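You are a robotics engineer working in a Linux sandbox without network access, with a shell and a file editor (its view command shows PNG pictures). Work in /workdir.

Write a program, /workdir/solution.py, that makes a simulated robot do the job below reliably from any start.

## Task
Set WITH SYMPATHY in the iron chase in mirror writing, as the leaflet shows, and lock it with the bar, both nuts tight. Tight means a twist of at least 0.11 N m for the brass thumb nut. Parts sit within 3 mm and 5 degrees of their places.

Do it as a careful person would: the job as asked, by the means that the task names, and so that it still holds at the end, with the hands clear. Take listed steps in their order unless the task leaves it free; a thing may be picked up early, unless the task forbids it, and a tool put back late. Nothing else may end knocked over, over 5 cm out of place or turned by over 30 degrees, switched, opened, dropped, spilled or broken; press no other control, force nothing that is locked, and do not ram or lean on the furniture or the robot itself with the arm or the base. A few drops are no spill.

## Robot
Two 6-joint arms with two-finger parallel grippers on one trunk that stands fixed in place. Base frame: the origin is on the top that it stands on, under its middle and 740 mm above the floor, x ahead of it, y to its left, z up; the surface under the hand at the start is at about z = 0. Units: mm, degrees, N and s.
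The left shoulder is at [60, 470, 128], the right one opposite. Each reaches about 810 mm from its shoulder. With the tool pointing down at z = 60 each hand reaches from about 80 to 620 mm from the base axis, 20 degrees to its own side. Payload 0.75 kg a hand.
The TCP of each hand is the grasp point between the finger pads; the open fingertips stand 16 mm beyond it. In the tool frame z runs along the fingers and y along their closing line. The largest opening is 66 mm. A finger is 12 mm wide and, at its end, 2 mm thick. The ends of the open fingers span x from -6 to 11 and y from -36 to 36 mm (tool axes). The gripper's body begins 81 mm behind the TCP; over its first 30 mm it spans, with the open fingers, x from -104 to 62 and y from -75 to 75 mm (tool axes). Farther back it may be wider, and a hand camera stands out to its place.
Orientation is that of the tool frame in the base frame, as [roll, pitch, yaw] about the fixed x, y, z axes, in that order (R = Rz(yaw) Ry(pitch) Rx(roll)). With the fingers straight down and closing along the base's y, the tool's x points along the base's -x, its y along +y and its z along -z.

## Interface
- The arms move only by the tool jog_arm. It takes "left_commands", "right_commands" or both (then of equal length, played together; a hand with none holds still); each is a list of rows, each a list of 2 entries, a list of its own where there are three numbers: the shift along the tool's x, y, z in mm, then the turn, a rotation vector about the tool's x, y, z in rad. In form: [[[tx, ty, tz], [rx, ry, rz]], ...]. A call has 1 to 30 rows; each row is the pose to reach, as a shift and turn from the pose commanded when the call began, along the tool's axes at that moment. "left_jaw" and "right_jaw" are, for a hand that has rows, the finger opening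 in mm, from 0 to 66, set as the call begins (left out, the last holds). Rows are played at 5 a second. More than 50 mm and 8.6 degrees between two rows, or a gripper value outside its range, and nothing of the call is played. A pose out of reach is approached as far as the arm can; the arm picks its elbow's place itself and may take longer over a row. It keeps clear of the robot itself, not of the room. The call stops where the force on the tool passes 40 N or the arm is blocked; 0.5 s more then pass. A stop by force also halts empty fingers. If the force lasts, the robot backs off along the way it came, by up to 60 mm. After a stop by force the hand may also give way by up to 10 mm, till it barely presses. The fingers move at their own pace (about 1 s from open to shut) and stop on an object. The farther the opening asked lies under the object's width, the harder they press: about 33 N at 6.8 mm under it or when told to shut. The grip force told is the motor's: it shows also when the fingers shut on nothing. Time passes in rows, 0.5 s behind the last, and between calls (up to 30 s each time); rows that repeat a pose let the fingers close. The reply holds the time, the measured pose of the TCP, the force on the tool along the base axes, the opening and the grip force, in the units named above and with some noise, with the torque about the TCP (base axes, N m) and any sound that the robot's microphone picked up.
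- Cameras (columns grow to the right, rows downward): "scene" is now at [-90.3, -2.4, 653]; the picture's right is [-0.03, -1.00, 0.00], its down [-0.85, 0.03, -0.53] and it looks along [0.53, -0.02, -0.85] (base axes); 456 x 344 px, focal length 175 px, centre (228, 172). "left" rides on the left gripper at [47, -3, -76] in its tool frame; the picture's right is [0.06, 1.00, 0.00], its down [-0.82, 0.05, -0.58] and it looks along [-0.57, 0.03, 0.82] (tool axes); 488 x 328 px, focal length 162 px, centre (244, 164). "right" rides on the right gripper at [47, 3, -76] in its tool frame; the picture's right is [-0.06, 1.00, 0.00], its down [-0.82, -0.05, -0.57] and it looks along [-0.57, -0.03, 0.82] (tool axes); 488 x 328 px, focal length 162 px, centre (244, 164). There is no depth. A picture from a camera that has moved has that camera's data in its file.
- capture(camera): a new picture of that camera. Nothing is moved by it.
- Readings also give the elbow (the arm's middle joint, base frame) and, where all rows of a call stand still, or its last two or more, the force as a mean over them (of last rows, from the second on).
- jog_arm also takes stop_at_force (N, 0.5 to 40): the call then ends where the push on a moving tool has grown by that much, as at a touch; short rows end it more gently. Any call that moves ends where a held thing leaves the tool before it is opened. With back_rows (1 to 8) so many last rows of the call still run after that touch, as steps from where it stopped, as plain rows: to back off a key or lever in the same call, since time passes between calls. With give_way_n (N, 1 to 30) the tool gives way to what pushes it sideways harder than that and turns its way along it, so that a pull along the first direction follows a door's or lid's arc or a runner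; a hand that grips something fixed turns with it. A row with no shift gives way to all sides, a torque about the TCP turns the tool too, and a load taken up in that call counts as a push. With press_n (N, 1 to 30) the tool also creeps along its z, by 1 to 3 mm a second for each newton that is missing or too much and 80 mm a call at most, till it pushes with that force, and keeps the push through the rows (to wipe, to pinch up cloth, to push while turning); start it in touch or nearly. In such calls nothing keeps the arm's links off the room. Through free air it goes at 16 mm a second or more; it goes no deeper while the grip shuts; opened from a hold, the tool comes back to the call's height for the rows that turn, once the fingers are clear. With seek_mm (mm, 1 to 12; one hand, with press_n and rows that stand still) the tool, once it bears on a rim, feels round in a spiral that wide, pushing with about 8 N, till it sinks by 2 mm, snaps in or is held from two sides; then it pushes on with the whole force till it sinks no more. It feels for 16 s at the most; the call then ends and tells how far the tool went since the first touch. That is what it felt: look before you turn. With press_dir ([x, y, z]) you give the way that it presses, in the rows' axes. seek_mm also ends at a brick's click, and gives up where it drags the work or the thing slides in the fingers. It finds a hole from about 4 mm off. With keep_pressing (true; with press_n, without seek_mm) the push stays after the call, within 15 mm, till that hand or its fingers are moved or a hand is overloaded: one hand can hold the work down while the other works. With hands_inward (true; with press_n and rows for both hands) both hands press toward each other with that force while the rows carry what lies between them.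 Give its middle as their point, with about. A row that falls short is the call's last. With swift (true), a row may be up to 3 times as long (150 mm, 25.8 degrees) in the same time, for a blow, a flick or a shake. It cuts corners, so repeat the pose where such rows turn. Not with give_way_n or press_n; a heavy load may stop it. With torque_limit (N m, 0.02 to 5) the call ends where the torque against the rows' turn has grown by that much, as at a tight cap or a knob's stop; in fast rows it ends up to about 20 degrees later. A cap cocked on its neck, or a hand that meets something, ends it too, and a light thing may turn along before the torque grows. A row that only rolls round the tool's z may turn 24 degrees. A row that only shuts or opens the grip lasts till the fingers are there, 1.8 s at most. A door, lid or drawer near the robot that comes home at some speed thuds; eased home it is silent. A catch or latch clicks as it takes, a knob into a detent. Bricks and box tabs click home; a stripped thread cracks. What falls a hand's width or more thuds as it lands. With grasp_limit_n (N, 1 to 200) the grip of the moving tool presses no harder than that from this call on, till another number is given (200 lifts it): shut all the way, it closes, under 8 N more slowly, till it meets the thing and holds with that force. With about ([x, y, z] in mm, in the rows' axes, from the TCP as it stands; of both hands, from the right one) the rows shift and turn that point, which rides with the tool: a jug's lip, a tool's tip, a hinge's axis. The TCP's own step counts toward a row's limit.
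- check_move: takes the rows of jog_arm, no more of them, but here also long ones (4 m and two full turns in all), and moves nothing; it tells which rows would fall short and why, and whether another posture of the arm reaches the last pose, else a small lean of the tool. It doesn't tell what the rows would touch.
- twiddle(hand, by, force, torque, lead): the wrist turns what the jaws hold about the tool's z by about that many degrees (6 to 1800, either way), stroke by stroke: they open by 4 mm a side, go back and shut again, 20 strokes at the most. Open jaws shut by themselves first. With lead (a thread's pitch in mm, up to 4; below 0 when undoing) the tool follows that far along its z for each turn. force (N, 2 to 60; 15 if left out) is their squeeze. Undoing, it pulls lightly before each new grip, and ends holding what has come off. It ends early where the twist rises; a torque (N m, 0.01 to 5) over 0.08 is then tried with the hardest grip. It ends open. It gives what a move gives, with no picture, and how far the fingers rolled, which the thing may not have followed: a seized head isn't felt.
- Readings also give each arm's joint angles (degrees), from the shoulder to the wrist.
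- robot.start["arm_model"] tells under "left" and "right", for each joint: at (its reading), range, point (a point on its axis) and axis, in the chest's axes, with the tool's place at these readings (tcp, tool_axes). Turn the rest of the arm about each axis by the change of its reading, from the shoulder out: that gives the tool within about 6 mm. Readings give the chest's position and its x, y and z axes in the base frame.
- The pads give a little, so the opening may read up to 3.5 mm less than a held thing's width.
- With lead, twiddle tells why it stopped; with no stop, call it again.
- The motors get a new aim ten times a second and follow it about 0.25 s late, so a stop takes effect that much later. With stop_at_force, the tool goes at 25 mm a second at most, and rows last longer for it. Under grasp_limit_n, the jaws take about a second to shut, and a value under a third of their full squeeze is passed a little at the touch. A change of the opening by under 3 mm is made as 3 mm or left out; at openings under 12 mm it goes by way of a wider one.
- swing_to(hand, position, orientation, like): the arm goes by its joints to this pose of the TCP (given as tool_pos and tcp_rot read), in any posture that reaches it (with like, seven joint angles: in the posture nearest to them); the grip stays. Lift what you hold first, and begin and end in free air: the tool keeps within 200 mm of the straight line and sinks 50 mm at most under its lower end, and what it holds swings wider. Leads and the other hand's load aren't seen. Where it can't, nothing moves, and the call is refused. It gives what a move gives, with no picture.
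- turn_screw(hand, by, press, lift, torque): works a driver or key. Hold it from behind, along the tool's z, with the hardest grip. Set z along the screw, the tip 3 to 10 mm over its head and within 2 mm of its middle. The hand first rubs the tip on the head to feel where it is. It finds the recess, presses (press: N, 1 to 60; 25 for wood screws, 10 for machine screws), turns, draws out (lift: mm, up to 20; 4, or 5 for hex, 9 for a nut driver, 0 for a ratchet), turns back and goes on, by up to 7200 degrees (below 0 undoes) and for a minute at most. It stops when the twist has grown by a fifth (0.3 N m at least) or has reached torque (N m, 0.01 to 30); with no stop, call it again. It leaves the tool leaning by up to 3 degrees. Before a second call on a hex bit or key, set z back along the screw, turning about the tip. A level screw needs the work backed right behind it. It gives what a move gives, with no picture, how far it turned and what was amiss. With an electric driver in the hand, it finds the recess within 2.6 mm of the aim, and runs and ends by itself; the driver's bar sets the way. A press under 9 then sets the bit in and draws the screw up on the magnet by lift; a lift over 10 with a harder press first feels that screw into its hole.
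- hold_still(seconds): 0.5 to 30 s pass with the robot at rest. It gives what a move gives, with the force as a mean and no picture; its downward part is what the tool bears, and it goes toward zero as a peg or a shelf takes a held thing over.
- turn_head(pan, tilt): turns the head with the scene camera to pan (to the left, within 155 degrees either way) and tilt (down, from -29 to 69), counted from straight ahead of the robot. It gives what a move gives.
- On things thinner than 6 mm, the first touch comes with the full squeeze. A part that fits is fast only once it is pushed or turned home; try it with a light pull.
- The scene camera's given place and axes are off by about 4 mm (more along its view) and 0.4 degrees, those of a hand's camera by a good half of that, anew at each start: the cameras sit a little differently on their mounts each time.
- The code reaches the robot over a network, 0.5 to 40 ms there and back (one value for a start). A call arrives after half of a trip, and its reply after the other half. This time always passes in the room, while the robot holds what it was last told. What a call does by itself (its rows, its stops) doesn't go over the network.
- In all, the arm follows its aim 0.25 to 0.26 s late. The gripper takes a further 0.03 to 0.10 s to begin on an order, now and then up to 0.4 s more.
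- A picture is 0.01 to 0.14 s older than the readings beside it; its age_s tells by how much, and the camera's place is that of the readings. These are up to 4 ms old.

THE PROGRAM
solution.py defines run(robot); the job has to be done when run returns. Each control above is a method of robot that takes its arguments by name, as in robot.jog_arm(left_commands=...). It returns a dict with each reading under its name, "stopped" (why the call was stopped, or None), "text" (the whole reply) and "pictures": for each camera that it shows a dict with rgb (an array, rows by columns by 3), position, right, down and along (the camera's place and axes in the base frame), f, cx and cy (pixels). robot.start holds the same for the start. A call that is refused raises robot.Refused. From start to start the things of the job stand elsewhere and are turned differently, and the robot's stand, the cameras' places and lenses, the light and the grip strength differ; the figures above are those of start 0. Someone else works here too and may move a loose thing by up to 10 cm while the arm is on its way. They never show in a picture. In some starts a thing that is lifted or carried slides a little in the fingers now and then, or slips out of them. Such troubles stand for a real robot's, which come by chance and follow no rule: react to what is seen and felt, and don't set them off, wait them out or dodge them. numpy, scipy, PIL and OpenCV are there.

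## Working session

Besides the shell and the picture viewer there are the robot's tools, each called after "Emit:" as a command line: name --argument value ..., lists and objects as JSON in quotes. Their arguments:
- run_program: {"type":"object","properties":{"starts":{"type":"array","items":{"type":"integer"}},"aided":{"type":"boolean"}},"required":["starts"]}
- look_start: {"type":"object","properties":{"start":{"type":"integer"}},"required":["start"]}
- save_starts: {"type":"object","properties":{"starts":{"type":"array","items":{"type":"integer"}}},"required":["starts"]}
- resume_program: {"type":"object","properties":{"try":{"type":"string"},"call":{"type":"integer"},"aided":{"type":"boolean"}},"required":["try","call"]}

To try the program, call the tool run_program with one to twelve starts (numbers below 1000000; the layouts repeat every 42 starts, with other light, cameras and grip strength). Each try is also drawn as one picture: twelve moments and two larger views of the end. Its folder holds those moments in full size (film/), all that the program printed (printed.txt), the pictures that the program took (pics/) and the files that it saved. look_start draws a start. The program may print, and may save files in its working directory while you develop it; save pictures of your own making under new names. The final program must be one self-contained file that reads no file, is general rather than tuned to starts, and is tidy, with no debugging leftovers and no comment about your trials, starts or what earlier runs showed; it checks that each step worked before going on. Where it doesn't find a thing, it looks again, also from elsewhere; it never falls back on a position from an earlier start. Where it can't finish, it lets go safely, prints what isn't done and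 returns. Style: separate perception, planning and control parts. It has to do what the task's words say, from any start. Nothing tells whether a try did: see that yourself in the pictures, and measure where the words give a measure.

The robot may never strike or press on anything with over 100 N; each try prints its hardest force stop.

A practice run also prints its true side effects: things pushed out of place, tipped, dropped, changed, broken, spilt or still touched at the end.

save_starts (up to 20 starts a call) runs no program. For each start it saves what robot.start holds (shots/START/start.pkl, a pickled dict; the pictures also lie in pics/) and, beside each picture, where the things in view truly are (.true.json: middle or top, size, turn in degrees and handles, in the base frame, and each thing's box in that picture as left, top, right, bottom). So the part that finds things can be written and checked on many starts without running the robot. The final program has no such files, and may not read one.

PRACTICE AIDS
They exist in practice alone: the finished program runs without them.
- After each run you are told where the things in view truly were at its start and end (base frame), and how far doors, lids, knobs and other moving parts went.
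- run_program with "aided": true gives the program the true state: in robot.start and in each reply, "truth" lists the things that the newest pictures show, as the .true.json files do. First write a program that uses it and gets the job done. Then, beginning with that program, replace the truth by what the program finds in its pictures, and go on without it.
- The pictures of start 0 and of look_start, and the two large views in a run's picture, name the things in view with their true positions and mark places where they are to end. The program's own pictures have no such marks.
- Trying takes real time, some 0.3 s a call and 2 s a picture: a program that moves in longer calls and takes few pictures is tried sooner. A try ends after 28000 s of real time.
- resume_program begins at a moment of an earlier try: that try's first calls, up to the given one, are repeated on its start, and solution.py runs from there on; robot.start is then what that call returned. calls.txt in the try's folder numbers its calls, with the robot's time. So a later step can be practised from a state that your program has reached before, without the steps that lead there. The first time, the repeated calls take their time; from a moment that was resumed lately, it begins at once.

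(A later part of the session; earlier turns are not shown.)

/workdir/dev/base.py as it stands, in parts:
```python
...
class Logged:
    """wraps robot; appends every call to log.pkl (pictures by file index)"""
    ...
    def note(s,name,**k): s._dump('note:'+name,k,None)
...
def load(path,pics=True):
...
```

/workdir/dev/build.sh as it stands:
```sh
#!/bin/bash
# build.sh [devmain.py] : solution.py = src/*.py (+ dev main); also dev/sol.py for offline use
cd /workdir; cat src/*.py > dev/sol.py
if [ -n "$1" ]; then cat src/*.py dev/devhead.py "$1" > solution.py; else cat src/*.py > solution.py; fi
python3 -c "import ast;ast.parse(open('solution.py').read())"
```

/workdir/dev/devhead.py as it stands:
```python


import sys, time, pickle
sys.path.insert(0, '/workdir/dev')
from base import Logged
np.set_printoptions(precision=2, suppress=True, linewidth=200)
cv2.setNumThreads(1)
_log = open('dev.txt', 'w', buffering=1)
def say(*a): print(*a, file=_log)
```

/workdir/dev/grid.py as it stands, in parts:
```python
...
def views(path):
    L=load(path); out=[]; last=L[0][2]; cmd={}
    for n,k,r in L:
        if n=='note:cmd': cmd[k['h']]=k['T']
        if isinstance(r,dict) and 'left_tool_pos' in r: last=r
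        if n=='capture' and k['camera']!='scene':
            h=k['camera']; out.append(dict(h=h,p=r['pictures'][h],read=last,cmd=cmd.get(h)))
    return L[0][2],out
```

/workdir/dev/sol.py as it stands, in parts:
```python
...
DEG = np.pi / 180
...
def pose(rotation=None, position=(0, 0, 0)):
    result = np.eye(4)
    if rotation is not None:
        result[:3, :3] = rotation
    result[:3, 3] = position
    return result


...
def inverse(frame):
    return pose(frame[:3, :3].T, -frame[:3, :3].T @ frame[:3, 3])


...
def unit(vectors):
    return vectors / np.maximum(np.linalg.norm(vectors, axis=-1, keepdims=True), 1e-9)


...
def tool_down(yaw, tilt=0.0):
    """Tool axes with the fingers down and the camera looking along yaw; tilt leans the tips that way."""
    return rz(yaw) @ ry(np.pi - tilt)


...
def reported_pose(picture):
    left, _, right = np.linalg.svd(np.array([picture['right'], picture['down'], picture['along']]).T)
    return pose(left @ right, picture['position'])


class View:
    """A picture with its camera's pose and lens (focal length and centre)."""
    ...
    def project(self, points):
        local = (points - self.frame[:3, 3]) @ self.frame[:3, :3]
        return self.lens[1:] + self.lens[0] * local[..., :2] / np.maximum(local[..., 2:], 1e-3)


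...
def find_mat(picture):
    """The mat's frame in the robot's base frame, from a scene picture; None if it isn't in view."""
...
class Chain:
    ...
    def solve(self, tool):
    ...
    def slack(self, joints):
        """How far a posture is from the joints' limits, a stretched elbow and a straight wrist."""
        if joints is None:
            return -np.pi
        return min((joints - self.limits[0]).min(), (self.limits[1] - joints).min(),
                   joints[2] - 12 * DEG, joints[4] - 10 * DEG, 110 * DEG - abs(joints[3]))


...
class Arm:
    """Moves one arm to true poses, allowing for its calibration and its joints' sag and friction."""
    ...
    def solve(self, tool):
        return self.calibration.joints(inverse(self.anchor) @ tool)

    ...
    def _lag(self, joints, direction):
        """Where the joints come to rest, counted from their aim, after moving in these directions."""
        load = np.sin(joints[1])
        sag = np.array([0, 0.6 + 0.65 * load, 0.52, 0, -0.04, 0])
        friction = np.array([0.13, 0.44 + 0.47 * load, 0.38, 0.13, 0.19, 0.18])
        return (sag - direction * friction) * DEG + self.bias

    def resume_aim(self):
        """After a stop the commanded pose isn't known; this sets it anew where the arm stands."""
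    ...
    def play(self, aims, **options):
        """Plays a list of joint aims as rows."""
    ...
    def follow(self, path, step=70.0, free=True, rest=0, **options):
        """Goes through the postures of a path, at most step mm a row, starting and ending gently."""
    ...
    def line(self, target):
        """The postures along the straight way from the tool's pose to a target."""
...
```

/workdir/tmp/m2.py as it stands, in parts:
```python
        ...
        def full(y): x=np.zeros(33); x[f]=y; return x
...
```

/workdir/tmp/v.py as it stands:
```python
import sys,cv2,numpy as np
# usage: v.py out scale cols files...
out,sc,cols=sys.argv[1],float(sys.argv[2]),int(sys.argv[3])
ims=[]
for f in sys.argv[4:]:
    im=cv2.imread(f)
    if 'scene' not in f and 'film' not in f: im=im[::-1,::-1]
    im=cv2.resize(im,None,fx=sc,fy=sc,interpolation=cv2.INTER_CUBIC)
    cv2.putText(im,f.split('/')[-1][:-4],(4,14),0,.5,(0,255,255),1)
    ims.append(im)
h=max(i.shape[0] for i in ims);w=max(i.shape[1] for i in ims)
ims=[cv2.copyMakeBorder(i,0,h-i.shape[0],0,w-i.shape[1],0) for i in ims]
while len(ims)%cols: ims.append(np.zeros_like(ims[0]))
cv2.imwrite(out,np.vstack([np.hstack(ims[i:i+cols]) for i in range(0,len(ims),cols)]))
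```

Emit:
run_program --starts '[11]' --aided true

```text
start 11: the program ran to its end; ended at 171 s after 211 calls; force stops 0; side effects: none; picture: runs/011_start11/film.png
truly, at the start (base frame, mm): iron chase middle [297.0, 135.0, 26.0], turned -90.0 degrees; butterfly block middle [178.0, -136.0, 12.0], turned 94.0 degrees; letter w block middle [245.0, 424.0, 23.0], turned -91.0 degrees; letter i block middle [359.0, -78.0, 23.0], turned 70.0 degrees; letter t block middle [245.0, 336.0, 23.0], turned 13.0 degrees; letter h block middle [172.0, 109.0, 12.0], turned 38.0 degrees; butterfly block middle [190.0, 553.0, 12.0], turned -3.0 degrees; letter s block middle [205.0, 307.0, 23.0], turned -16.0 degrees; letter y block middle [470.0, -186.0, 23.0], turned 16.0 degrees; letter m block middle [376.0, 269.0, 23.0], turned -52.0 degrees; letter p block middle [211.0, -251.0, 23.0], turned 123.0 degrees; letter a block middle [246.0, 560.0, 12.0], turned -171.0 degrees; letter t block middle [419.0, -155.0, 23.0], turned -9.0 degrees; letter h block middle [315.0, 350.0, 23.0], turned 14.0 degrees; letter y block middle [269.0, -179.0, 23.0], turned 6.0 degrees; spacing strip middle [415.0, 463.0, 18.0], turned -109.0 degrees
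truly, at the end (base frame, mm): iron chase middle [297.0, 135.0, 26.0], turned -90.0 degrees; letter w block middle [245.0, 424.0, 23.0], turned -91.0 degrees; letter i block middle [359.0, -78.0, 23.0], turned 70.0 degrees; letter t block middle [245.0, 336.0, 23.0], turned 13.0 degrees; letter h block middle [172.0, 109.0, 12.0], turned 38.0 degrees; letter s block middle [205.0, 307.0, 23.0], turned -16.0 degrees; letter y block middle [470.0, -186.0, 23.0], turned 16.0 degrees; letter m block middle [376.0, 269.0, 23.0], turned -52.0 degrees; letter t block middle [419.0, -155.0, 23.0], turned -9.0 degrees; letter h block middle [315.0, 350.0, 23.0], turned 14.0 degrees; letter y block middle [269.0, -179.0, 23.0], turned 6.0 degrees; spacing strip middle [415.0, 463.0, 18.0], turned -109.0 degrees; spacing strip middle [377.0, -255.0, 18.0], turned -93.0 degrees; lock bar middle [412.0, 135.0, 19.0], turned -90.0 degrees; brass thumb nut middle [296.0, 407.0, 22.0], turned -44.0 degrees; brass thumb nut middle [471.0, 15.0, 22.0], turned 80.0 degrees
```

```bash
cd /workdir && cat runs/011_start11/dev.txt; cat > dev/data.py <<'E'
import sys; sys.path.insert(0,'/workdir/dev')
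from sol import *
from base import load
import glob,pickle,os
np.set_printoptions(precision=2,suppress=True,linewidth=200)
def dataset(d):
    L=load(d); st=L[0][2]; views=[]; fingers=[]; calib={}; last=None
    yc=None
    for n,k,r in L:
        if n=='capture': last=r['pictures'].get(k['camera'])
        if n=='note:view':
            v=View(last['rgb'],k['frame'],k['lens']); v.hand=k['hand']; v.kind=k['kind']; v.located=k['located']; v.opening=k.get('opening',66.); v.mount=k.get('mount'); views.append(v)
        if n=='note:fingers': fingers.append(dict(k,rgb=last['rgb']))
        if n=='note:calib': calib[k['hand']]=k
    for v in views:
        if v.mount is None and v.hand in calib: v.mount=calib[v.hand]['mount']
    yc=min((-65,-15,35,85,135,235),key=lambda y:abs(y-find_y(st)))
    truth=[dict(t,centre=np.array(t['centre'])-[340,yc,0]) for t in st.get('truth',[])]
    return dict(views=views,fingers=fingers,calib=calib,truth=truth,yc=yc,start=st)
def find_y(st):
    return [t for t in st['truth'] if 'chase' in t['name']][0]['centre'][1]
def ortho(v,x0,x1,y0,y1,z,s=6):
    xs=np.arange(x1,x0,-1/s); ys=np.arange(y1,y0,-1/s)
    P=np.stack([*np.meshgrid(xs,ys,indexing='ij'),np.full((len(xs),len(ys)),z)],-1)
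    uv=(v.project(P)-.5).astype(np.float32)
    return cv2.remap(v.rgb,uv[...,0],uv[...,1],cv2.INTER_CUBIC)
def montage(ims,cols,out):
    h=max(i.shape[0] for i in ims);w=max(i.shape[1] for i in ims)
    ims=[cv2.copyMakeBorder(np.ascontiguousarray(i),0,h-i.shape[0]+2,0,w-i.shape[1]+2,0) for i in ims]
    while len(ims)%cols: ims.append(np.zeros_like(ims[0]))
    cv2.imwrite(out,np.vstack([np.hstack(ims[i:i+cols]) for i in range(0,len(ims),cols)])[...,::-1])
E
cat > tmp/t1.py <<'E'
import sys; sys.path.insert(0,'dev')
from data import *
D=dataset('runs/011_start11'); V=D['views']
print([(i,v.kind,v.located) for i,v in enumerate(V)])
def crop(v,p,r,s):
    u=v.project(np.array(p,float)); M=np.array([[-s,0,s*(u[0]+r)],[0,-s,s*(u[1]+r)]]); return cv2.warpAffine(v.rgb,M,(int(2*r*s),int(2*r*s)),flags=cv2.INTER_CUBIC)
S=[v for v in V if v.kind=='stud']
ims=[crop(v,(-88,60,28),40,4) for v in S[:6]]
N=[v for v in V if v.kind=='nut']
ims+=[crop(v,(-44,272,22),40,4) for v in N[:4]]
montage(ims,5,'tmp/m.png')
E
python3 tmp/t1.py
```

```text
{'name': 'iron chase', 'centre': [297.0, 135.0, 26.0], 'size': [199.0, 131.0, 30.0], 'yaw': -90.0, 'tilt': 0, 'foot_top_z': [11.0, 41.0]}
{'name': 'spacing strip', 'centre': [415.0, 463.0, 18.0], 'size': [171.0, 14.0, 13.0], 'yaw': -109.0, 'tilt': 0, 'foot_top_z': [11.0, 24.0]}
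{'name': 'spacing strip', 'centre': [377.0, -255.0, 18.0], 'size': [171.0, 14.0, 13.0], 'yaw': -93.0, 'tilt': 0, 'foot_top_z': [11.0, 24.0]}
{'name': 'lock bar', 'centre': [412.0, 135.0, 19.0], 'size': [171.0, 22.0, 15.0], 'yaw': -90.0, 'tilt': 0, 'foot_top_z': [11.0, 26.0]}
{'name': 'brass thumb nut', 'centre': [296.0, 407.0, 22.0], 'size': [26.0, 26.0, 21.0], 'yaw': -44.0, 'tilt': 0, 'foot_top_z': [11.0, 32.0]}
{'name': 'green project board', 'centre': [340.0, 135.0, 10.0], 'size': [800.0, 280.0, 19.0], 'yaw': -90.0, 'tilt': 0, 'foot_top_z': [0.0, 19.0]}
{'name': 'type setting leaflet', 'centre': [609.0, 139.0, 133.0], 'size': [420.0, 193.0, 265.0], 'yaw': -91.0, 'tilt': 0, 'foot_top_z': [0.0, 265.0]}
{'name': 'towel', 'centre': [315.0, 758.0, 8.0], 'corners': [[201.0, 611.0, 16.0], [399.0, 597.0, 1.0], [433.0, 908.0, 3.0], [252.0, 922.0, 1.0]], 'top_z': 44.0, 'own_corners': [[433.0, 908.0, 3.0], [252.0, 922.0, 1.0], [237.0, 607.0, 1.0], [367.0, 602.0, 1.0]], 'lies_open': 0.44}
{'name': 'brass thumb nut', 'centre': [471.0, 15.0, 22.0], 'size': [26.0, 26.0, 21.0], 'yaw': 80.0, 'tilt': 0, 'foot_top_z': [11.0, 32.0]}
[(0, 'survey', np.True_), (1, 'survey', np.True_), (2, 'survey', np.True_), (3, 'survey', np.True_), (4, 'survey', np.True_), (5, 'survey', np.True_), (6, 'survey', np.True_), (7, 'stud', np.True_), (8, 'stud', np.True_), (9, 'stud', np.True_), (10, 'stud', np.True_), (11, 'stud', np.True_), (12, 'stud', np.True_), (13, 'stud', np.True_), (14, 'stud', np.True_), (15, 'stud', np.True_), (16, 'stud', np.True_), (17, 'stud', np.True_), (18, 'stud', np.True_), (19, 'chase', np.True_), (20, 'chase', np.True_), (21, 'chase', np.True_), (22, 'chase', np.True_), (23, 'chase', np.True_), (24, 'chase', np.True_), (25, 'chase', np.True_), (26, 'chase', np.True_), (27, 'chase',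 np.True_), (28, 'chase', np.True_), (29, 'chase', np.True_), (30, 'chase', np.True_), (31, 'bar', np.True_), (32, 'bar', np.True_), (33, 'bar', np.True_), (34, 'bar', np.True_), (35, 'bar', np.True_), (36, 'bar', np.True_), (37, 'nut', np.True_), (38, 'nut', np.True_), (39, 'nut', np.True_), (40, 'nut', np.True_)]
```

View /workdir/tmp/m.png

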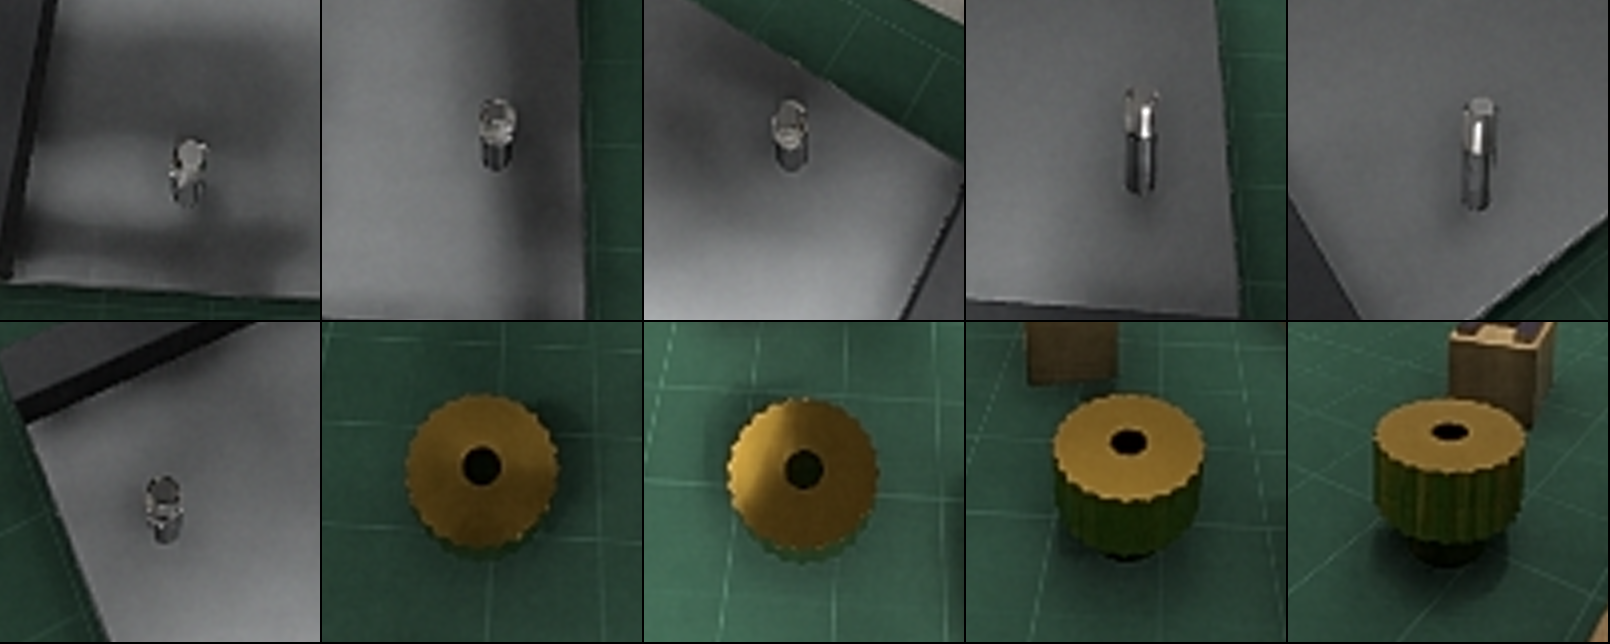

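```bash
cd /workdir && cat > dev/efit.py <<'E'
from data import *
from scipy.optimize import least_squares
def fingermask(v):
    if not hasattr(v,'fm'):
        g=cv2.GaussianBlur(v.rgb,(0,0),1).max(-1)<52
        m=np.zeros(g.shape,np.uint8); m[128:]=1
        cv2.fillPoly(m,[np.array([[196,128],[290,128],[345,328],[150,328]])],0)
        v.fm=m>0
    return v.fm
def seg(a,b,n=12,m=0.08):
    a,b=np.array(a,float),np.array(b,float); t=np.linspace(m,1-m,n)[:,None]
    return a+(b-a)*t, np.tile(unit(b-a),(n,1))
def circ(c,r,n=24):
    a=np.arange(n)*2*np.pi/n; d=np.c_[np.cos(a),np.sin(a),0*a]
    return np.array(c)+r*d, np.c_[-d[:,1],d[:,0],0*a]
def fit(model,p0,views,ranges=(4,3,2,1.5,1.5),thr=0.03,maxd=220):
    """model(p,eye)-> points,tangents,valid"""
    p=np.array(p0,float)
    for R in ranges:
        obs=[]
        for v in views:
            if not hasattr(v,'lg'): v.lg=cv2.GaussianBlur(np.sqrt(v.rgb.astype(np.float32)/255),(0,0),0.6)
            P,T,ok=model(p,v.frame[:3,3]); u=v.project(P); t=unit(v.project(P+T*.1)-u); n=np.c_[t[:,1],-t[:,0]]
            ok=ok&(u>4).all(1)&(u[:,0]<484)&(u[:,1]<324)&(np.linalg.norm(P-v.frame[:3,3],axis=1)<maxd)
            ui=np.clip(u,0,[487,327]).astype(int); ok&=~fingermask(v)[ui[:,1],ui[:,0]]
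            s=np.arange(-R-.5,R+.51,.25)
            prof=0
            for k in (-1.5,0,1.5):
                q=(u[:,None]+n[:,None]*s[None,:,None]+t[:,None]*k-.5).astype(np.float32)
                prof=prof+cv2.remap(v.lg,q[...,0],q[...,1],cv2.INTER_CUBIC)/3
            g=np.linalg.norm(prof[:,4:]-prof[:,:-4],axis=-1); j=g.argmax(1); ok&=(g.max(1)>thr)&(j>0)&(j<g.shape[1]-1)
            obs.append((v,ok,(u*n).sum(1)+s[2:-2][j],n))
        def res(p): return np.concatenate([((v.project(model(p,v.frame[:3,3])[0])*n).sum(1)-d)[ok] for v,ok,d,n in obs]+[(p-p0)*.02])
        r=least_squares(res,p,loss='cauchy',f_scale=.5); p=r.x
    return p,np.sqrt(np.diag(np.linalg.inv(r.jac.T@r.jac)))*.5,np.median(np.abs(r.fun)),len(r.fun)
def draw(v,P,c,r,s):
    u=v.project(np.array(c,float)); M=np.array([[-s,0,s*(u[0]+r-.5)-.5],[0,-s,s*(u[1]+r-.5)-.5]]); im=cv2.warpAffine(v.rgb,M,(int(2*r*s),int(2*r*s)),flags=cv2.INTER_CUBIC)
    for q in (u+r-v.project(P))*s: cv2.circle(im,(int(q[0]),int(q[1])),1,(255,0,0),-1)
    return im
E
cat > tmp/t1.py <<'E'
import sys; sys.path.insert(0,'dev')
from efit import *
D=dataset('runs/011_start11'); V=D['views']
def chase(p,eye):
    xn,xf,xi,yo,yi,zf,zw,yc,xs=p; out=[]
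    def add(a,b,ok=True): P,T=seg(a,b); out.append((P+[0,yc,0],T,np.full(len(P),ok)))
    add((xf,-yo,zw),(xf,yo,zw)); add((xi,-yi,zw),(xi,yi,zw)); add((xi,-yi,zf),(xi,yi,zf),eye[0]<xi-25); add((xn,-yi,zf),(xn,yi,zf))
    add((xn,-yo,11),(xn,yo,11),eye[0]<xn-40)
    for s in (1,-1):
        add((xs,s*yo,zw),(xf,s*yo,zw)); add((xs,s*yi,zw),(xi,s*yi,zw)); add((xs,s*yi,zf),(xi,s*yi,zf),s*eye[1]<yi-25); add((xs,s*yi,zw),(xs,s*yo,zw))
    return [np.concatenate(x) for x in zip(*out)]
p0=[-108,23,11,99.5,87.5,15,30,0,-108]
for zw in (27,30,33):
    p0[6]=zw; r=fit(chase,p0,V,(6,4,3,2,1.5,1.5)); print(*r)
p=r[0]
ims=[draw(V[i],chase(p,V[i].frame[:3,3])[0],c,90,2.5) for i,c in ((19,(10,88,25)),(20,(10,88,25)),(23,(-95,88,25)),(24,(-95,88,25)))]
montage(ims,4,'tmp/m.png')
E
python3 tmp/t1.py
```

```text
[-107.38   22.62   10.19   98.92   86.37   17.34   29.63    0.22 -107.38] [0.05 0.05 0.04 0.03 0.03 0.07 0.04 0.02 0.04] 0.2495457678897992 1612
[-107.38   22.62   10.18   98.92   86.37   17.34   29.63    0.22 -107.37] [0.05 0.05 0.04 0.03 0.03 0.07 0.04 0.02 0.04] 0.24947308501702992 1611
[-107.38   22.62   10.19   98.92   86.37   17.34   29.64    0.23 -107.37] [0.05 0.05 0.04 0.03 0.03 0.07 0.04 0.02 0.04] 0.2513778596277376 1612
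```

View /workdir/tmp/m.png

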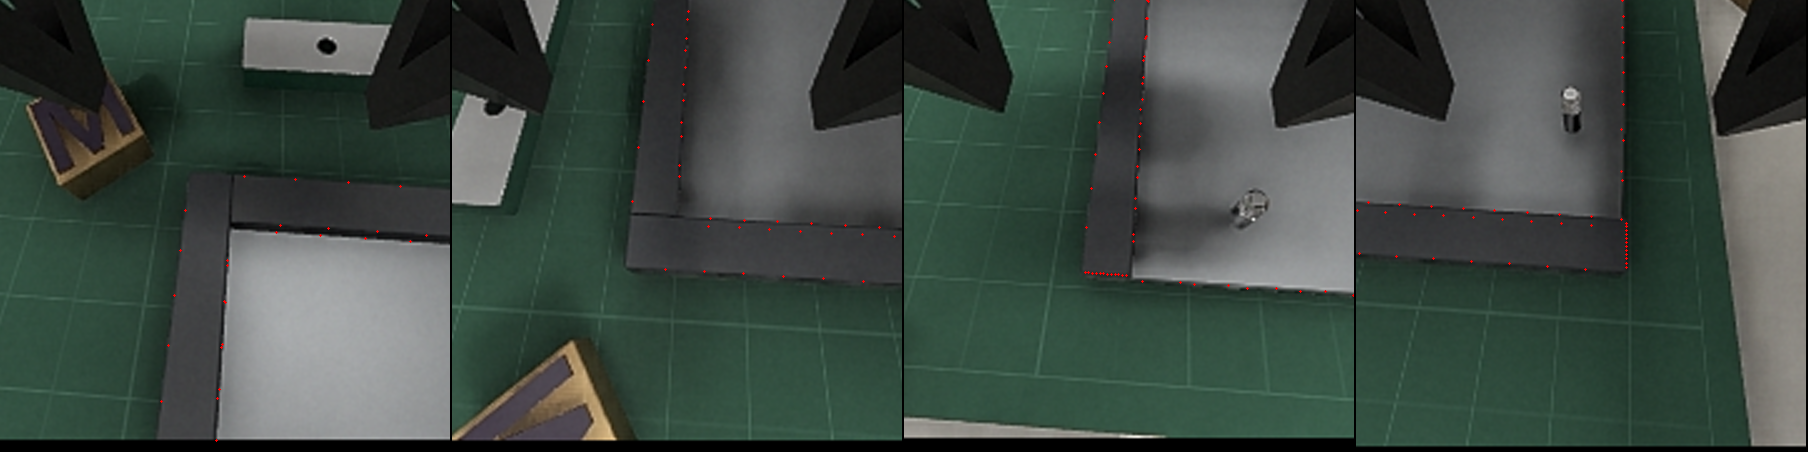

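```bash
cd /workdir && cat > tmp/t1.py <<'E'
import sys; sys.path.insert(0,'dev')
from efit import *
D=dataset('runs/011_start11'); V=D['views']
def cat(out): return [np.concatenate(x) for x in zip(*out)]
def limb(c,r,z0,z1,eye,n=6):
    d=unit((eye-[*c,0])[:2]); o=[]
    for s in (1,-1):
        q=np.array(c)+s*r*np.array([-d[1],d[0]]); P,T=seg((*q,z0),(*q,z1),n); o.append((P,T,np.full(n,True)))
    return o
def stud(p,eye):
    x,y,r,r2=p
    return cat(limb((x,y),r,19,29,eye)+limb((x,y),r2,33,38,eye,3))
S=[v for v in V if v.kind in('stud',)]
for y in (60,-60):
    r=fit(stud,[-92,y,2.6,3],S,(7,4,3,2,1.5),maxd=170); print(*r)
    if y>0: ps=r[0]
def bar(p,eye):
    x,y,L,W,z,h,r,hx=p; out=[]
    for s in (1,-1):
        for a,b in (((x+s*W,y-L,z),(x+s*W,y+L,z)),((x-W,y+s*L,z),(x+W,y+s*L,z))): P,T=seg(a,b); out.append((P,T,np.full(len(P),True)))
        P,T=circ((x+hx,y+s*h,z),r,16); out.append((P,T,np.full(len(P),True)))
    return cat(out)
r=fit(bar,[72,0,85.5,11,26,57,3.5,0],V,(6,4,3,2,1.5),thr=.1); print(*r); pb=r[0]
def nut(p,eye):
    x,y,R,z,r,z1,rn=p; out=[]
    for c,rr in (((x,y,z),R),((x,y,z),r)): P,T=circ(c,rr); out.append((P,T,np.full(len(P),True)))
    low=(eye[2]-20)<1.5*np.linalg.norm(eye[:2]-[x,y])
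    P,T=circ((x,y,z1),R); out.append((P,T,low&((P-[x,y,z1])[:,:2]@unit(eye[:2]-[x,y])>.4*R)))
    P,T=circ((x,y,11),rn); out.append((P,T,low&((P-[x,y,z1])[:,:2]@unit(eye[:2]-[x,y])>.5*rn)))
    return cat(out)
r=fit(nut,[-44,272,13,32,3.3,18,6.5],V[-4:],(3,2,1.5),thr=.02); print(*r); pn=r[0]
ims=[draw(V[i],stud(ps,V[i].frame[:3,3])[0],(-92,58,28),25,7) for i in (10,11)]+[draw(V[31],bar(pb,0)[0],(72,60,26),25,7),draw(V[-1],nut(pn,V[-1].frame[:3,3])[0],(-44,272,22),29,6)]
montage(ims,4,'tmp/m.png')
E
python3 tmp/t1.py
```

```text
[-90.11  54.97   1.95   1.57] [0.1  0.09 0.09 0.1 ] 0.2764002944047945 86
[-92.02 -56.68   0.01   1.13] [0.09 0.13 0.11 0.1 ] 0.3656339388174814 86
[71.81  0.2  85.57 11.11 25.94 55.01  3.23  0.03] [0.03 0.02 0.03 0.03 0.04 0.04 0.03 0.05] 0.24537239195640836 912
[-43.82 272.33  12.68  32.01   2.96  19.94   6.83] [0.05 0.06 0.05 0.08 0.05 0.19 0.13] 0.2306707802404091 230
```

View /workdir/tmp/m.png

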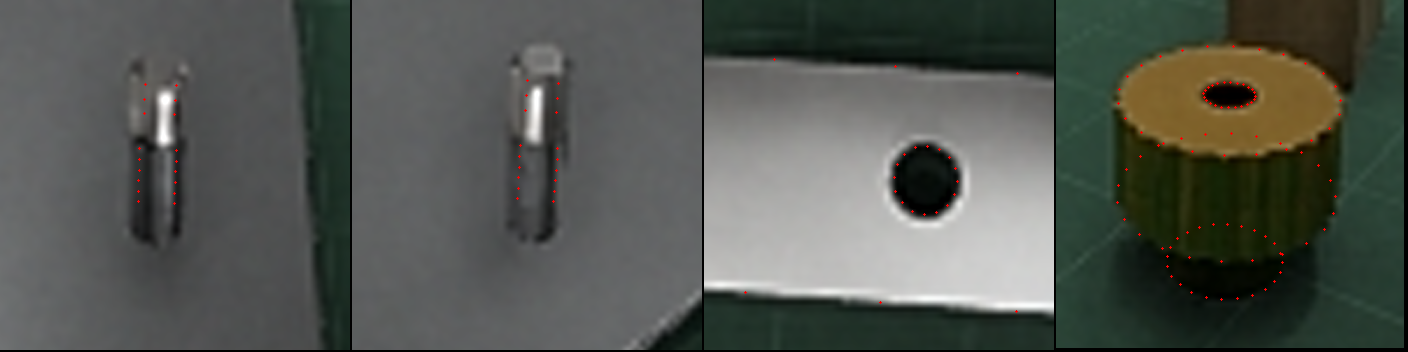

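```bash
cd /workdir && cat > tmp/t1.py <<'E'
import sys; sys.path.insert(0,'dev')
from efit import *
D=dataset('runs/011_start11'); V=D['views']
ims=[]
for y in (55.2,-54.8):
  for z in (20,26,32,37,40.5):
    acc=0;n=0
    for v in V:
        u=v.project(np.array([-90,y,z])); 
        if np.linalg.norm(v.frame[:3,3]-[-90,y,z])<170 and 10<u[0]<478 and 10<u[1]<318 and not fingermask(v)[int(u[1]),int(u[0])]:
            o=ortho(v,-98,-82,y-8,y+8,z,16).astype(np.float32).mean(-1); b=np.median(o)
            acc=acc+np.minimum(np.abs(np.log((o+5)/(b+5))),.25); n+=1
    im=np.uint8(np.clip(acc/n*1000,0,255))[...,None].repeat(3,-1)
    cv2.circle(im,(128,128),48,(255,0,0),1); ims.append(im)
    w=np.maximum(acc/n-.6*(acc/n).max(),0); print(y,z,n,-82-np.array(ndimage.center_of_mass(w))[0]/16,y+8-ndimage.center_of_mass(w)[1]/16)
montage(ims,5,'tmp/m.png')
E
python3 tmp/t1.py
```

```text
55.2 20 9 -89.7855810076489 55.24883844232997
55.2 26 9 -90.35887619926618 55.17898607925158
55.2 32 10 -90.76174751127719 55.96678653003131
55.2 37 9 -92.1663912640399 58.25572492062156
55.2 40.5 9 -92.67962481644308 57.97284691292225
-54.8 20 9 -88.64863201614762 -53.41475472249271
-54.8 26 10 -89.85529848480674 -54.503243683960044
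-54.8 32 9 -90.1522354649318 -55.381570405267325
-54.8 37 9 -90.08981262011126 -55.63482856462048
-54.8 40.5 9 -90.99581156986692 -56.31101949349463
```

View /workdir/tmp/m.png

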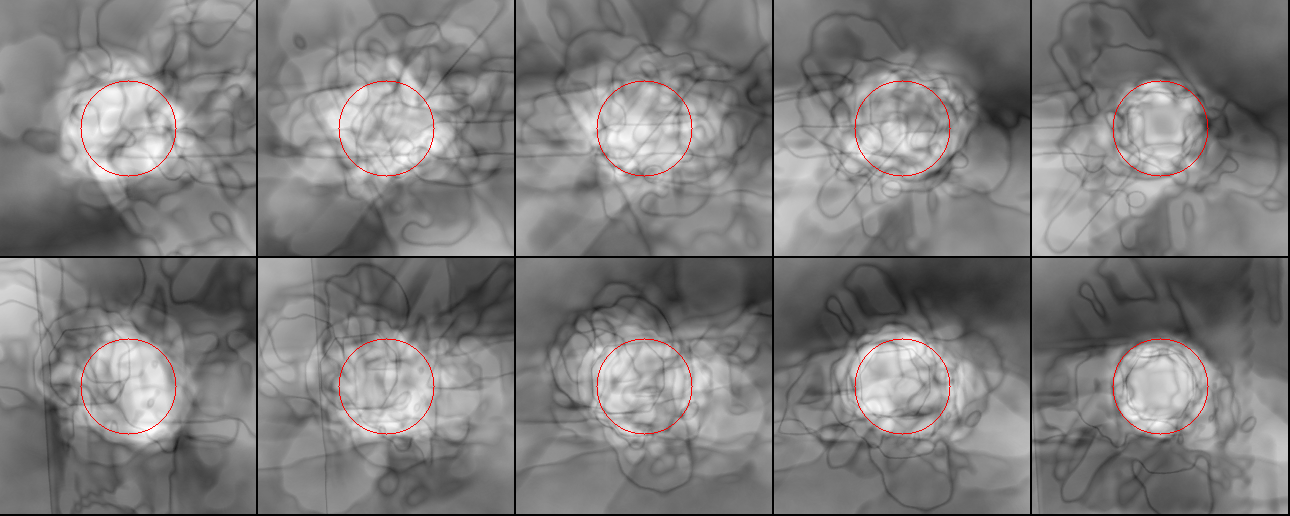

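```bash
cd /workdir
cat > tmp/t1.py <<'E'
import sys; sys.path.insert(0,'dev')
from efit import *
D=dataset('runs/009_start0'); ims=[]
for f in D['fingers'][:4]:
    if f['opening']<40 and f['opening']>20: continue
    v=View(f['rgb'],f['mount'],f['lens']); o=f['opening']/2; print(o)
    im=np.uint8(255*(f['rgb']/255.)**.55)
    s=3; im=cv2.resize(im[100:260,150:340],None,fx=s,fy=s,interpolation=cv2.INTER_CUBIC)
    for x in (-6,0,6):
      for z in (16,0):
        for y in (o,-o):
            q=(v.project(np.array([x,y,z]))-[150,100])*s; cv2.circle(im,(int(q[0]),int(q[1])),2,(255,0,0) if z else (0,255,0),-1)
    ims.append(im)
montage(ims,3,'tmp/m.png')
E
python3 tmp/t1.py; ls runs/006_start0/pics | tail -30 | grep png | tr '\n' ' '
```

```text
24.0
8.05
32.85
283_right.png 286_right.png 288_right.png 290_right.png 292_right.png 294_right.png 296_right.png 299_right.png 301_right.png 305_right.png 306_scene.png 308_right.png 309_scene.png 311_right.png 312_scene.png 
```

View /workdir/tmp/m.png

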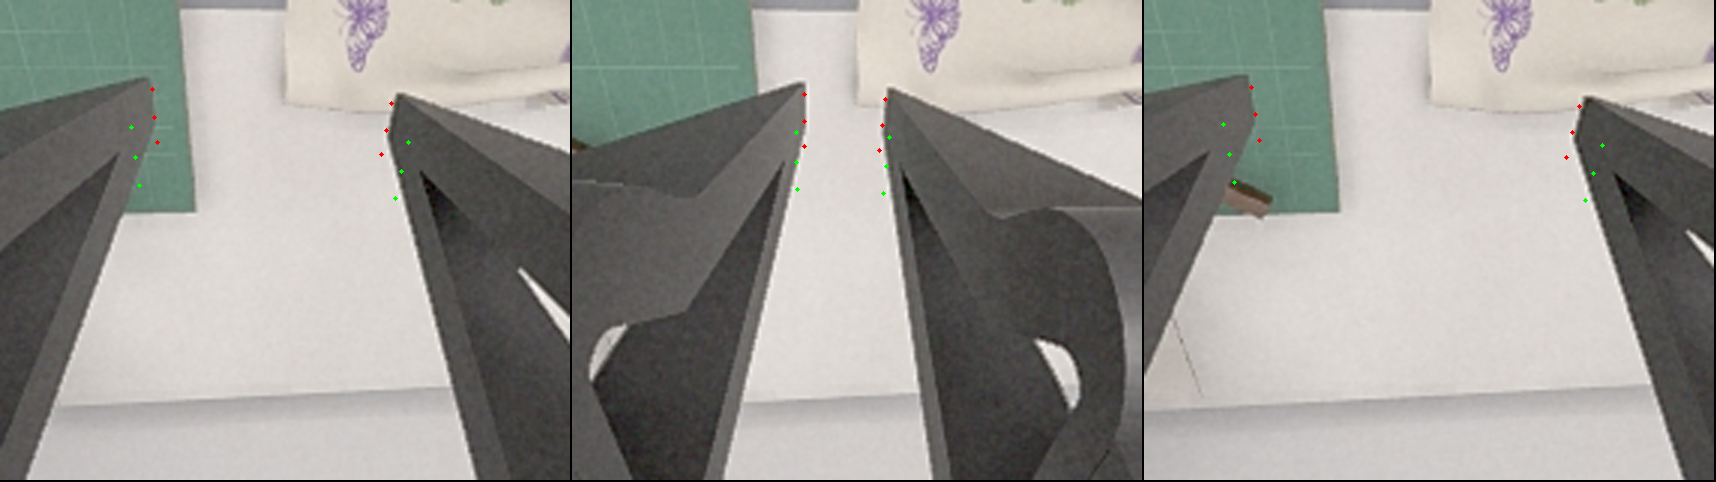

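```bash
cd /workdir && cat > tmp/t1.py <<'E'
import sys; sys.path.insert(0,'dev')
from efit import *
import efit
F=[]
for d in sorted(glob.glob('runs/009*')+glob.glob('runs/010*')):
    D=dataset(d)
    for f in D['fingers']:
        v=View(f['rgb'],f['mount'],f['lens']); v.o=f['opening']/2; v.fm=np.zeros((328,488),bool); v.id=d[-7:]+f['hand']; F.append(v)
pickle.dump([(v.rgb,v.frame,v.lens,v.o,v.id) for v in F],open('tmp/fingers.pkl','wb'))
byeye={}
for i,v in enumerate(F): v.frame=v.frame.copy(); v.frame[0,3]+=i*1e-9; byeye[v.frame[0,3]]=v
def cat(out): return [np.concatenate(x) for x in zip(*out)]
def finger(p,eye):
    a,b,zt,d,t,ax,ay,bx,by,cx=p[:10]; o=byeye[eye[0]].o+d; out=[]; off=np.r_[p[10:13]] if len(p)>10 else 0
    for s in (1,-1):
        for A,B,n in (((a,s*o,zt),(b,s*o,zt),4),((a,s*o,zt),(a+ax,s*(o+ay),zt-50),12),((b,s*(o+t),zt),(b+bx*.6,s*(o+t+by*.6),zt-30),10),((b,s*o,zt),(b,s*(o+t),zt),1)):
            P,T=seg(A,B,n,.2 if n>1 else .5); out.append((P+off,T,np.full(n,True)))
    return cat(out)
r=fit(finger,[-1,8,16,0,1.5,-10,2,14,25,0],F,(8,5,3,2,1.5),thr=.08); print(*r); p=r[0]
for i in range(0,len(F),4):
    r=fit(lambda q,e:finger(np.r_[p,q],e),[0,0,0],F[i:i+4],(3,2,1.5),thr=.08); print(F[i].id,*r[:3])
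ims=[]
for v in F[:4:1]:
    im=np.uint8(255*(v.rgb/255.)**.55); s=2; im=cv2.resize(im[100:260,140:350],None,fx=s,fy=s,interpolation=cv2.INTER_CUBIC)
    for q in (v.project(finger(p,v.frame[:3,3])[0])-[140,100])*s: cv2.circle(im,(int(q[0]),int(q[1])),1,(255,0,0),-1)
    ims.append(im)
montage(ims,4,'tmp/m.png')
E
python3 tmp/t1.py; python3 tmp/v.py tmp/m2.png 1.2 3 runs/006_start0/pics/{305,308,311}_right.png
```

```text
[ -0.84   8.8   16.11   0.09   2.09 -18.36   5.17   7.88  28.83   0.  ] [ 0.15  0.1   0.2   0.05  0.22  0.4   0.14  0.38  1.25 25.  ] 0.49487379078367155 3608
_start0left [-0.27  0.22 -0.84] [0.05 0.03 0.15] 0.23735980525810874
_start0right [-0.14  0.27  0.25] [0.06 0.03 0.17] 0.22980765412357584
start13left [-0.18 -0.08 -0.26] [0.05 0.03 0.16] 0.008068909347684894
start13right [ 0.68 -0.06 -2.12] [0.07 0.03 0.19] 0.24888368056701893
start19left [ 0.3   0.53 -0.2 ] [0.06 0.03 0.17] 0.2392822918916977
start19right [ 0.37  0.82 -1.18] [0.06 0.03 0.18] 0.24605272535342237
start25left [-1.11 -0.2  -1.99] [0.07 0.04 0.22] 0.24305019823844987
start25right [-1.31 -0.43 -0.05] [0.05 0.03 0.15] 0.0028372779255931846
_start3left [ 0.29 -0.19 -0.68] [0.07 0.03 0.22] 0.24685246723413456
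_start3right [ 0.33 -0.22 -0.02] [0.06 0.03 0.17] 0.23051575756376508
start36left [-0.59  0.83 -1.43] [0.05 0.03 0.15] 0.02340981720485047
start36right [-1.05  0.5  -1.45] [0.05 0.03 0.14] 0.027928411344277038
start37left [-0.38  0.17 -0.17] [0.05 0.03 0.16] 0.013324612940735392
start37right [-0.21  0.11 -0.24] [0.06 0.03 0.17] 0.12481378249682962
start38left [ 0.28  0.07 -1.09] [0.07 0.04 0.2 ] 0.2478181004904627
start38right [-0.03  0.05 -0.47] [0.05 0.03 0.15] 0.22902137248316734
start41left [-0.78  0.65 -2.96] [0.05 0.03 0.17] 0.22728934550139002
start41right [-1.76  0.42 -0.71] [0.06 0.03 0.19] 0.253115215789677
_start7left [ 0.   -0.29  1.25] [0.07 0.03 0.18] 0.246700786154463
_start7right [ 0.67  0.16 -0.65] [0.06 0.03 0.17] 0.22828497862730046
_start9left [-0.24 -0.21  2.55] [0.06 0.03 0.18] 0.23306934357187004
_start9right [ 0.34 -0.28  1.01] [0.06 0.03 0.16] 0.24391934215663014
```

View /workdir/tmp/m.png

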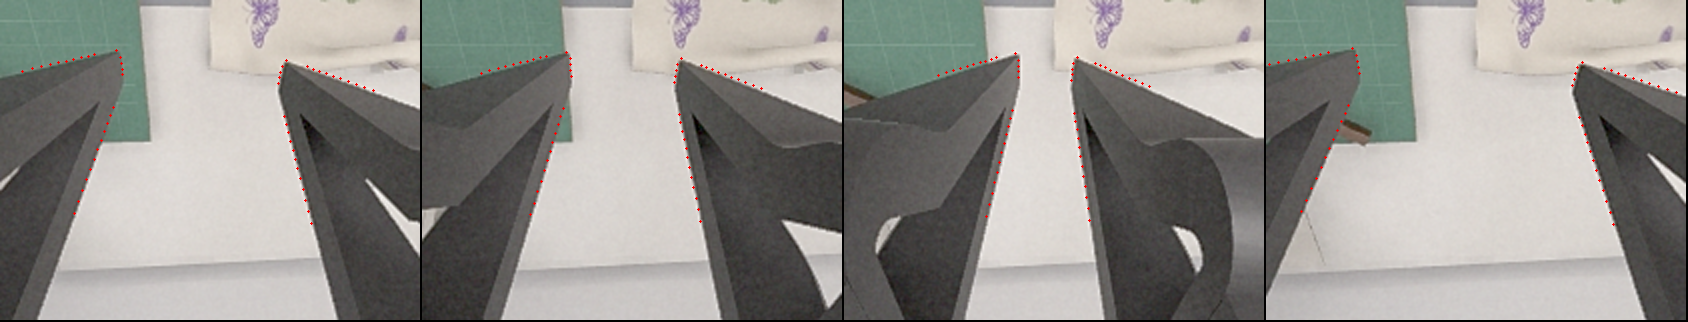

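View /workdir/tmp/m2.png

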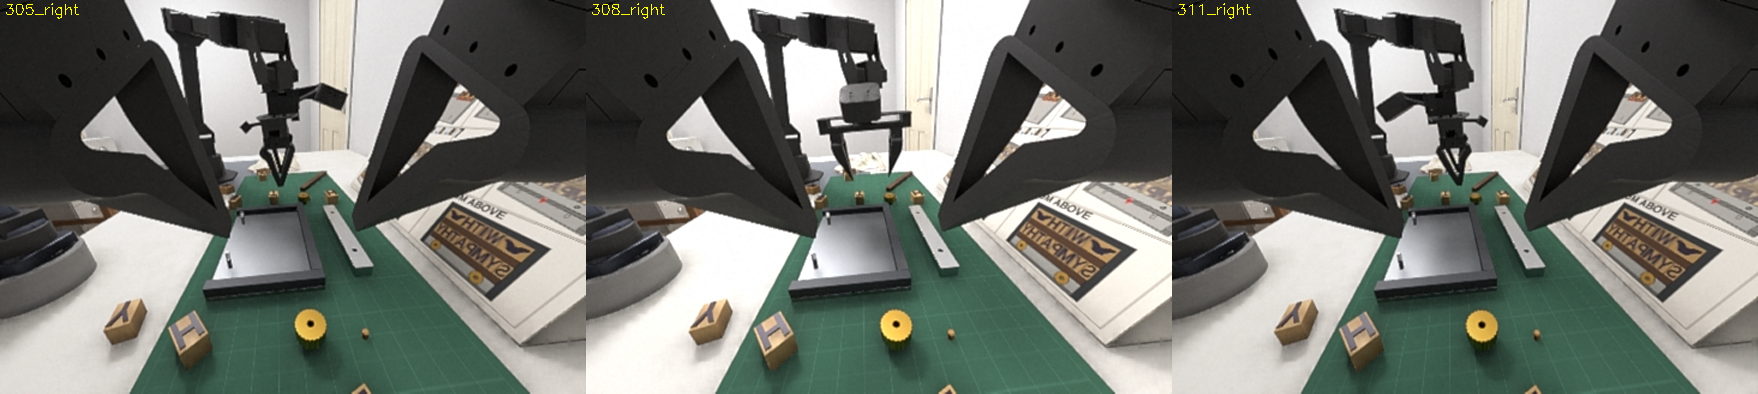

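```bash
cd /workdir && cat > tmp/t1.py <<'E'
import sys; sys.path.insert(0,'dev')
from efit import *
L=load('runs/006_start0'); ims=[]
reply=None; caps=[]
for n,k,r in L:
    if isinstance(r,dict) and 'left_tool_pos' in r: reply=r
    if n=='capture' and k['camera']=='right': caps.append((r['pictures']['right'],reply))
for p,r in caps[-3:]:
    T=pose(Rotation.from_euler('xyz',r['left_tcp_rot'],degrees=True).as_matrix(),r['left_tool_pos'])
    v=View(p['rgb'],inverse(T)@reported_pose(p),(p['f'],p['cx'],p['cy'])); e=v.frame[:3,3]; print(e,r['left_opening'])
    s=2.5; a=np.arange(-130,130,1/s); z=np.arange(-200,40,1/s); A,Z=np.meshgrid(a,z)
    P=np.stack([A,0*A,Z],-1) if abs(e[1])>abs(e[0]) else np.stack([0*A,A,Z],-1)
    uv=(v.project(P)-.5).astype(np.float32); im=cv2.remap(np.uint8(255*(v.rgb/255.)**.6),uv[...,0],uv[...,1],cv2.INTER_CUBIC)
    for t in range(-120,130,20): cv2.line(im,(int((t+130)*s),0),(int((t+130)*s),600),(255,0,0) if t==0 else (120,120,255),1)
    for t in range(-200,40,20): cv2.line(im,(0,int((t+200)*s)),(650,int((t+200)*s)),(255,0,0) if t==0 else (120,120,255),1)
    ims.append(im)
montage(ims,3,'tmp/m.png')
E
python3 tmp/t1.py
```

```text
[  -4.91 -345.35 -100.72] 66.0
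[-346.97   -5.01 -101.83] 66.0
[  -4.45  347.75 -101.14] 66.0
```

View /workdir/tmp/m.png

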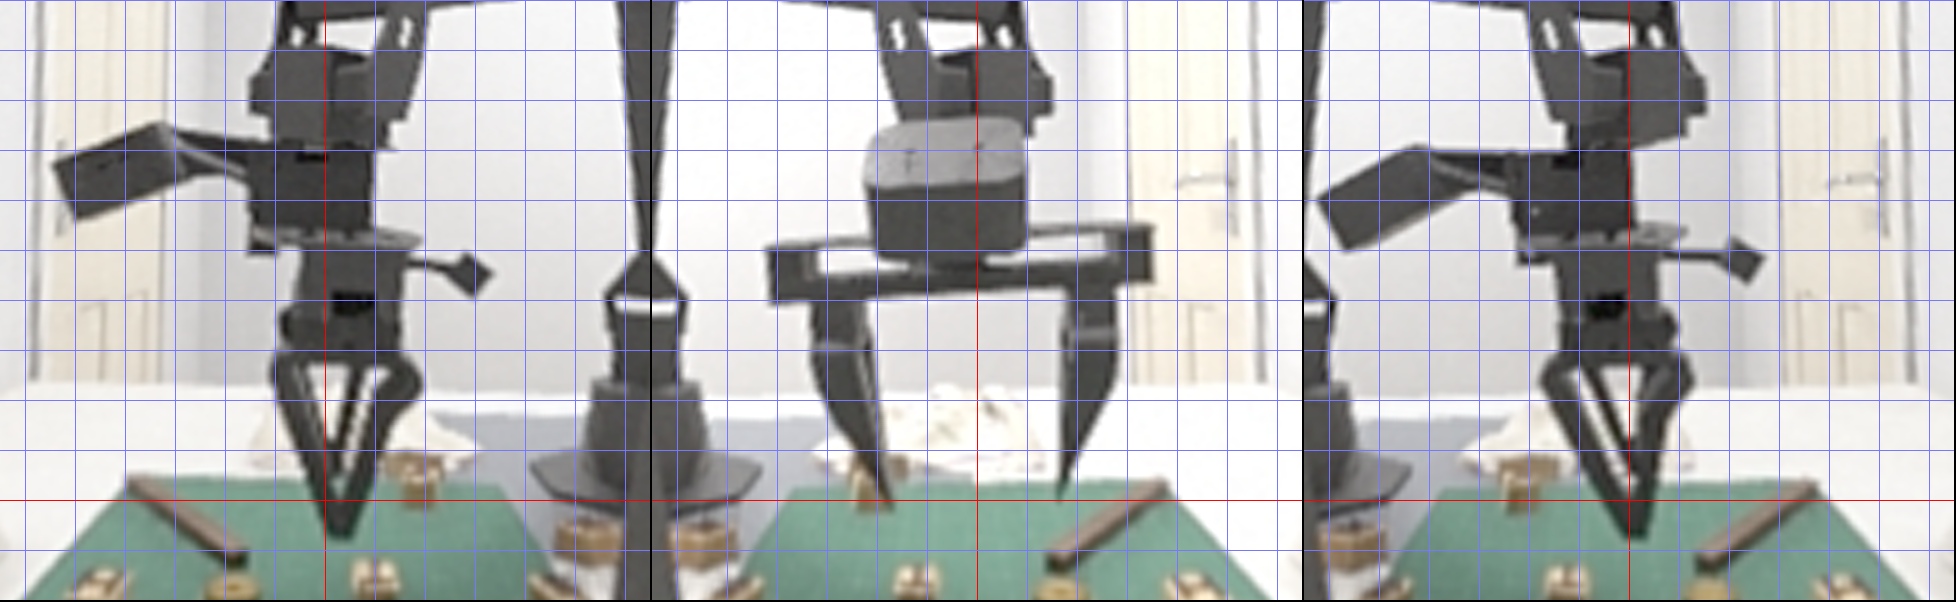

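```bash
cd /workdir
cat > dev/x_fine.py <<'E'
def run(robot):
    robot=Logged(robot); rng=np.random.default_rng(0)
    mat=find_mat(robot.start['pictures']['scene'])
    arms=[Arm(robot,n,inverse(mat)) for n in ('left','right')]
    def park(a):
        a.follow([a.chain.solve(pose(tool_down(0),a.chain.shoulder+[250,0,90]))])
    for a in arms: a.resume_aim(); park(a)
    for a in arms:
        q=a.solve(pose(tool_down(-np.pi/2 if a.name=='left' else np.pi/2),(-60,40 if a.name=='left' else -40,90)))
        if a.chain.slack(q)<0: continue
        a.follow([q],rest=2)
        for i in range(130):
            F=(a._lag(q,-1)-a._lag(q,1))/2; sag=a._lag(q,0)-a.bias
            u=rng.uniform(0,1.9,6)*np.where(np.abs(a.joints-q)>0.5*DEG,np.sign(q-a.joints),rng.choice([-1,1],6))
            q0=a.joints; a.play([q0-sag+u*F]); q1=a.joints
            if i%2: a.play([q1-sag]); 
            robot.note('fine',hand=a.name,q0=q0,q1=q1,q2=a.joints,u=u,F=F,sag=sag)
        park(a)
E
dev/build.sh dev/x_fine.py
```

```text
(no output)
```

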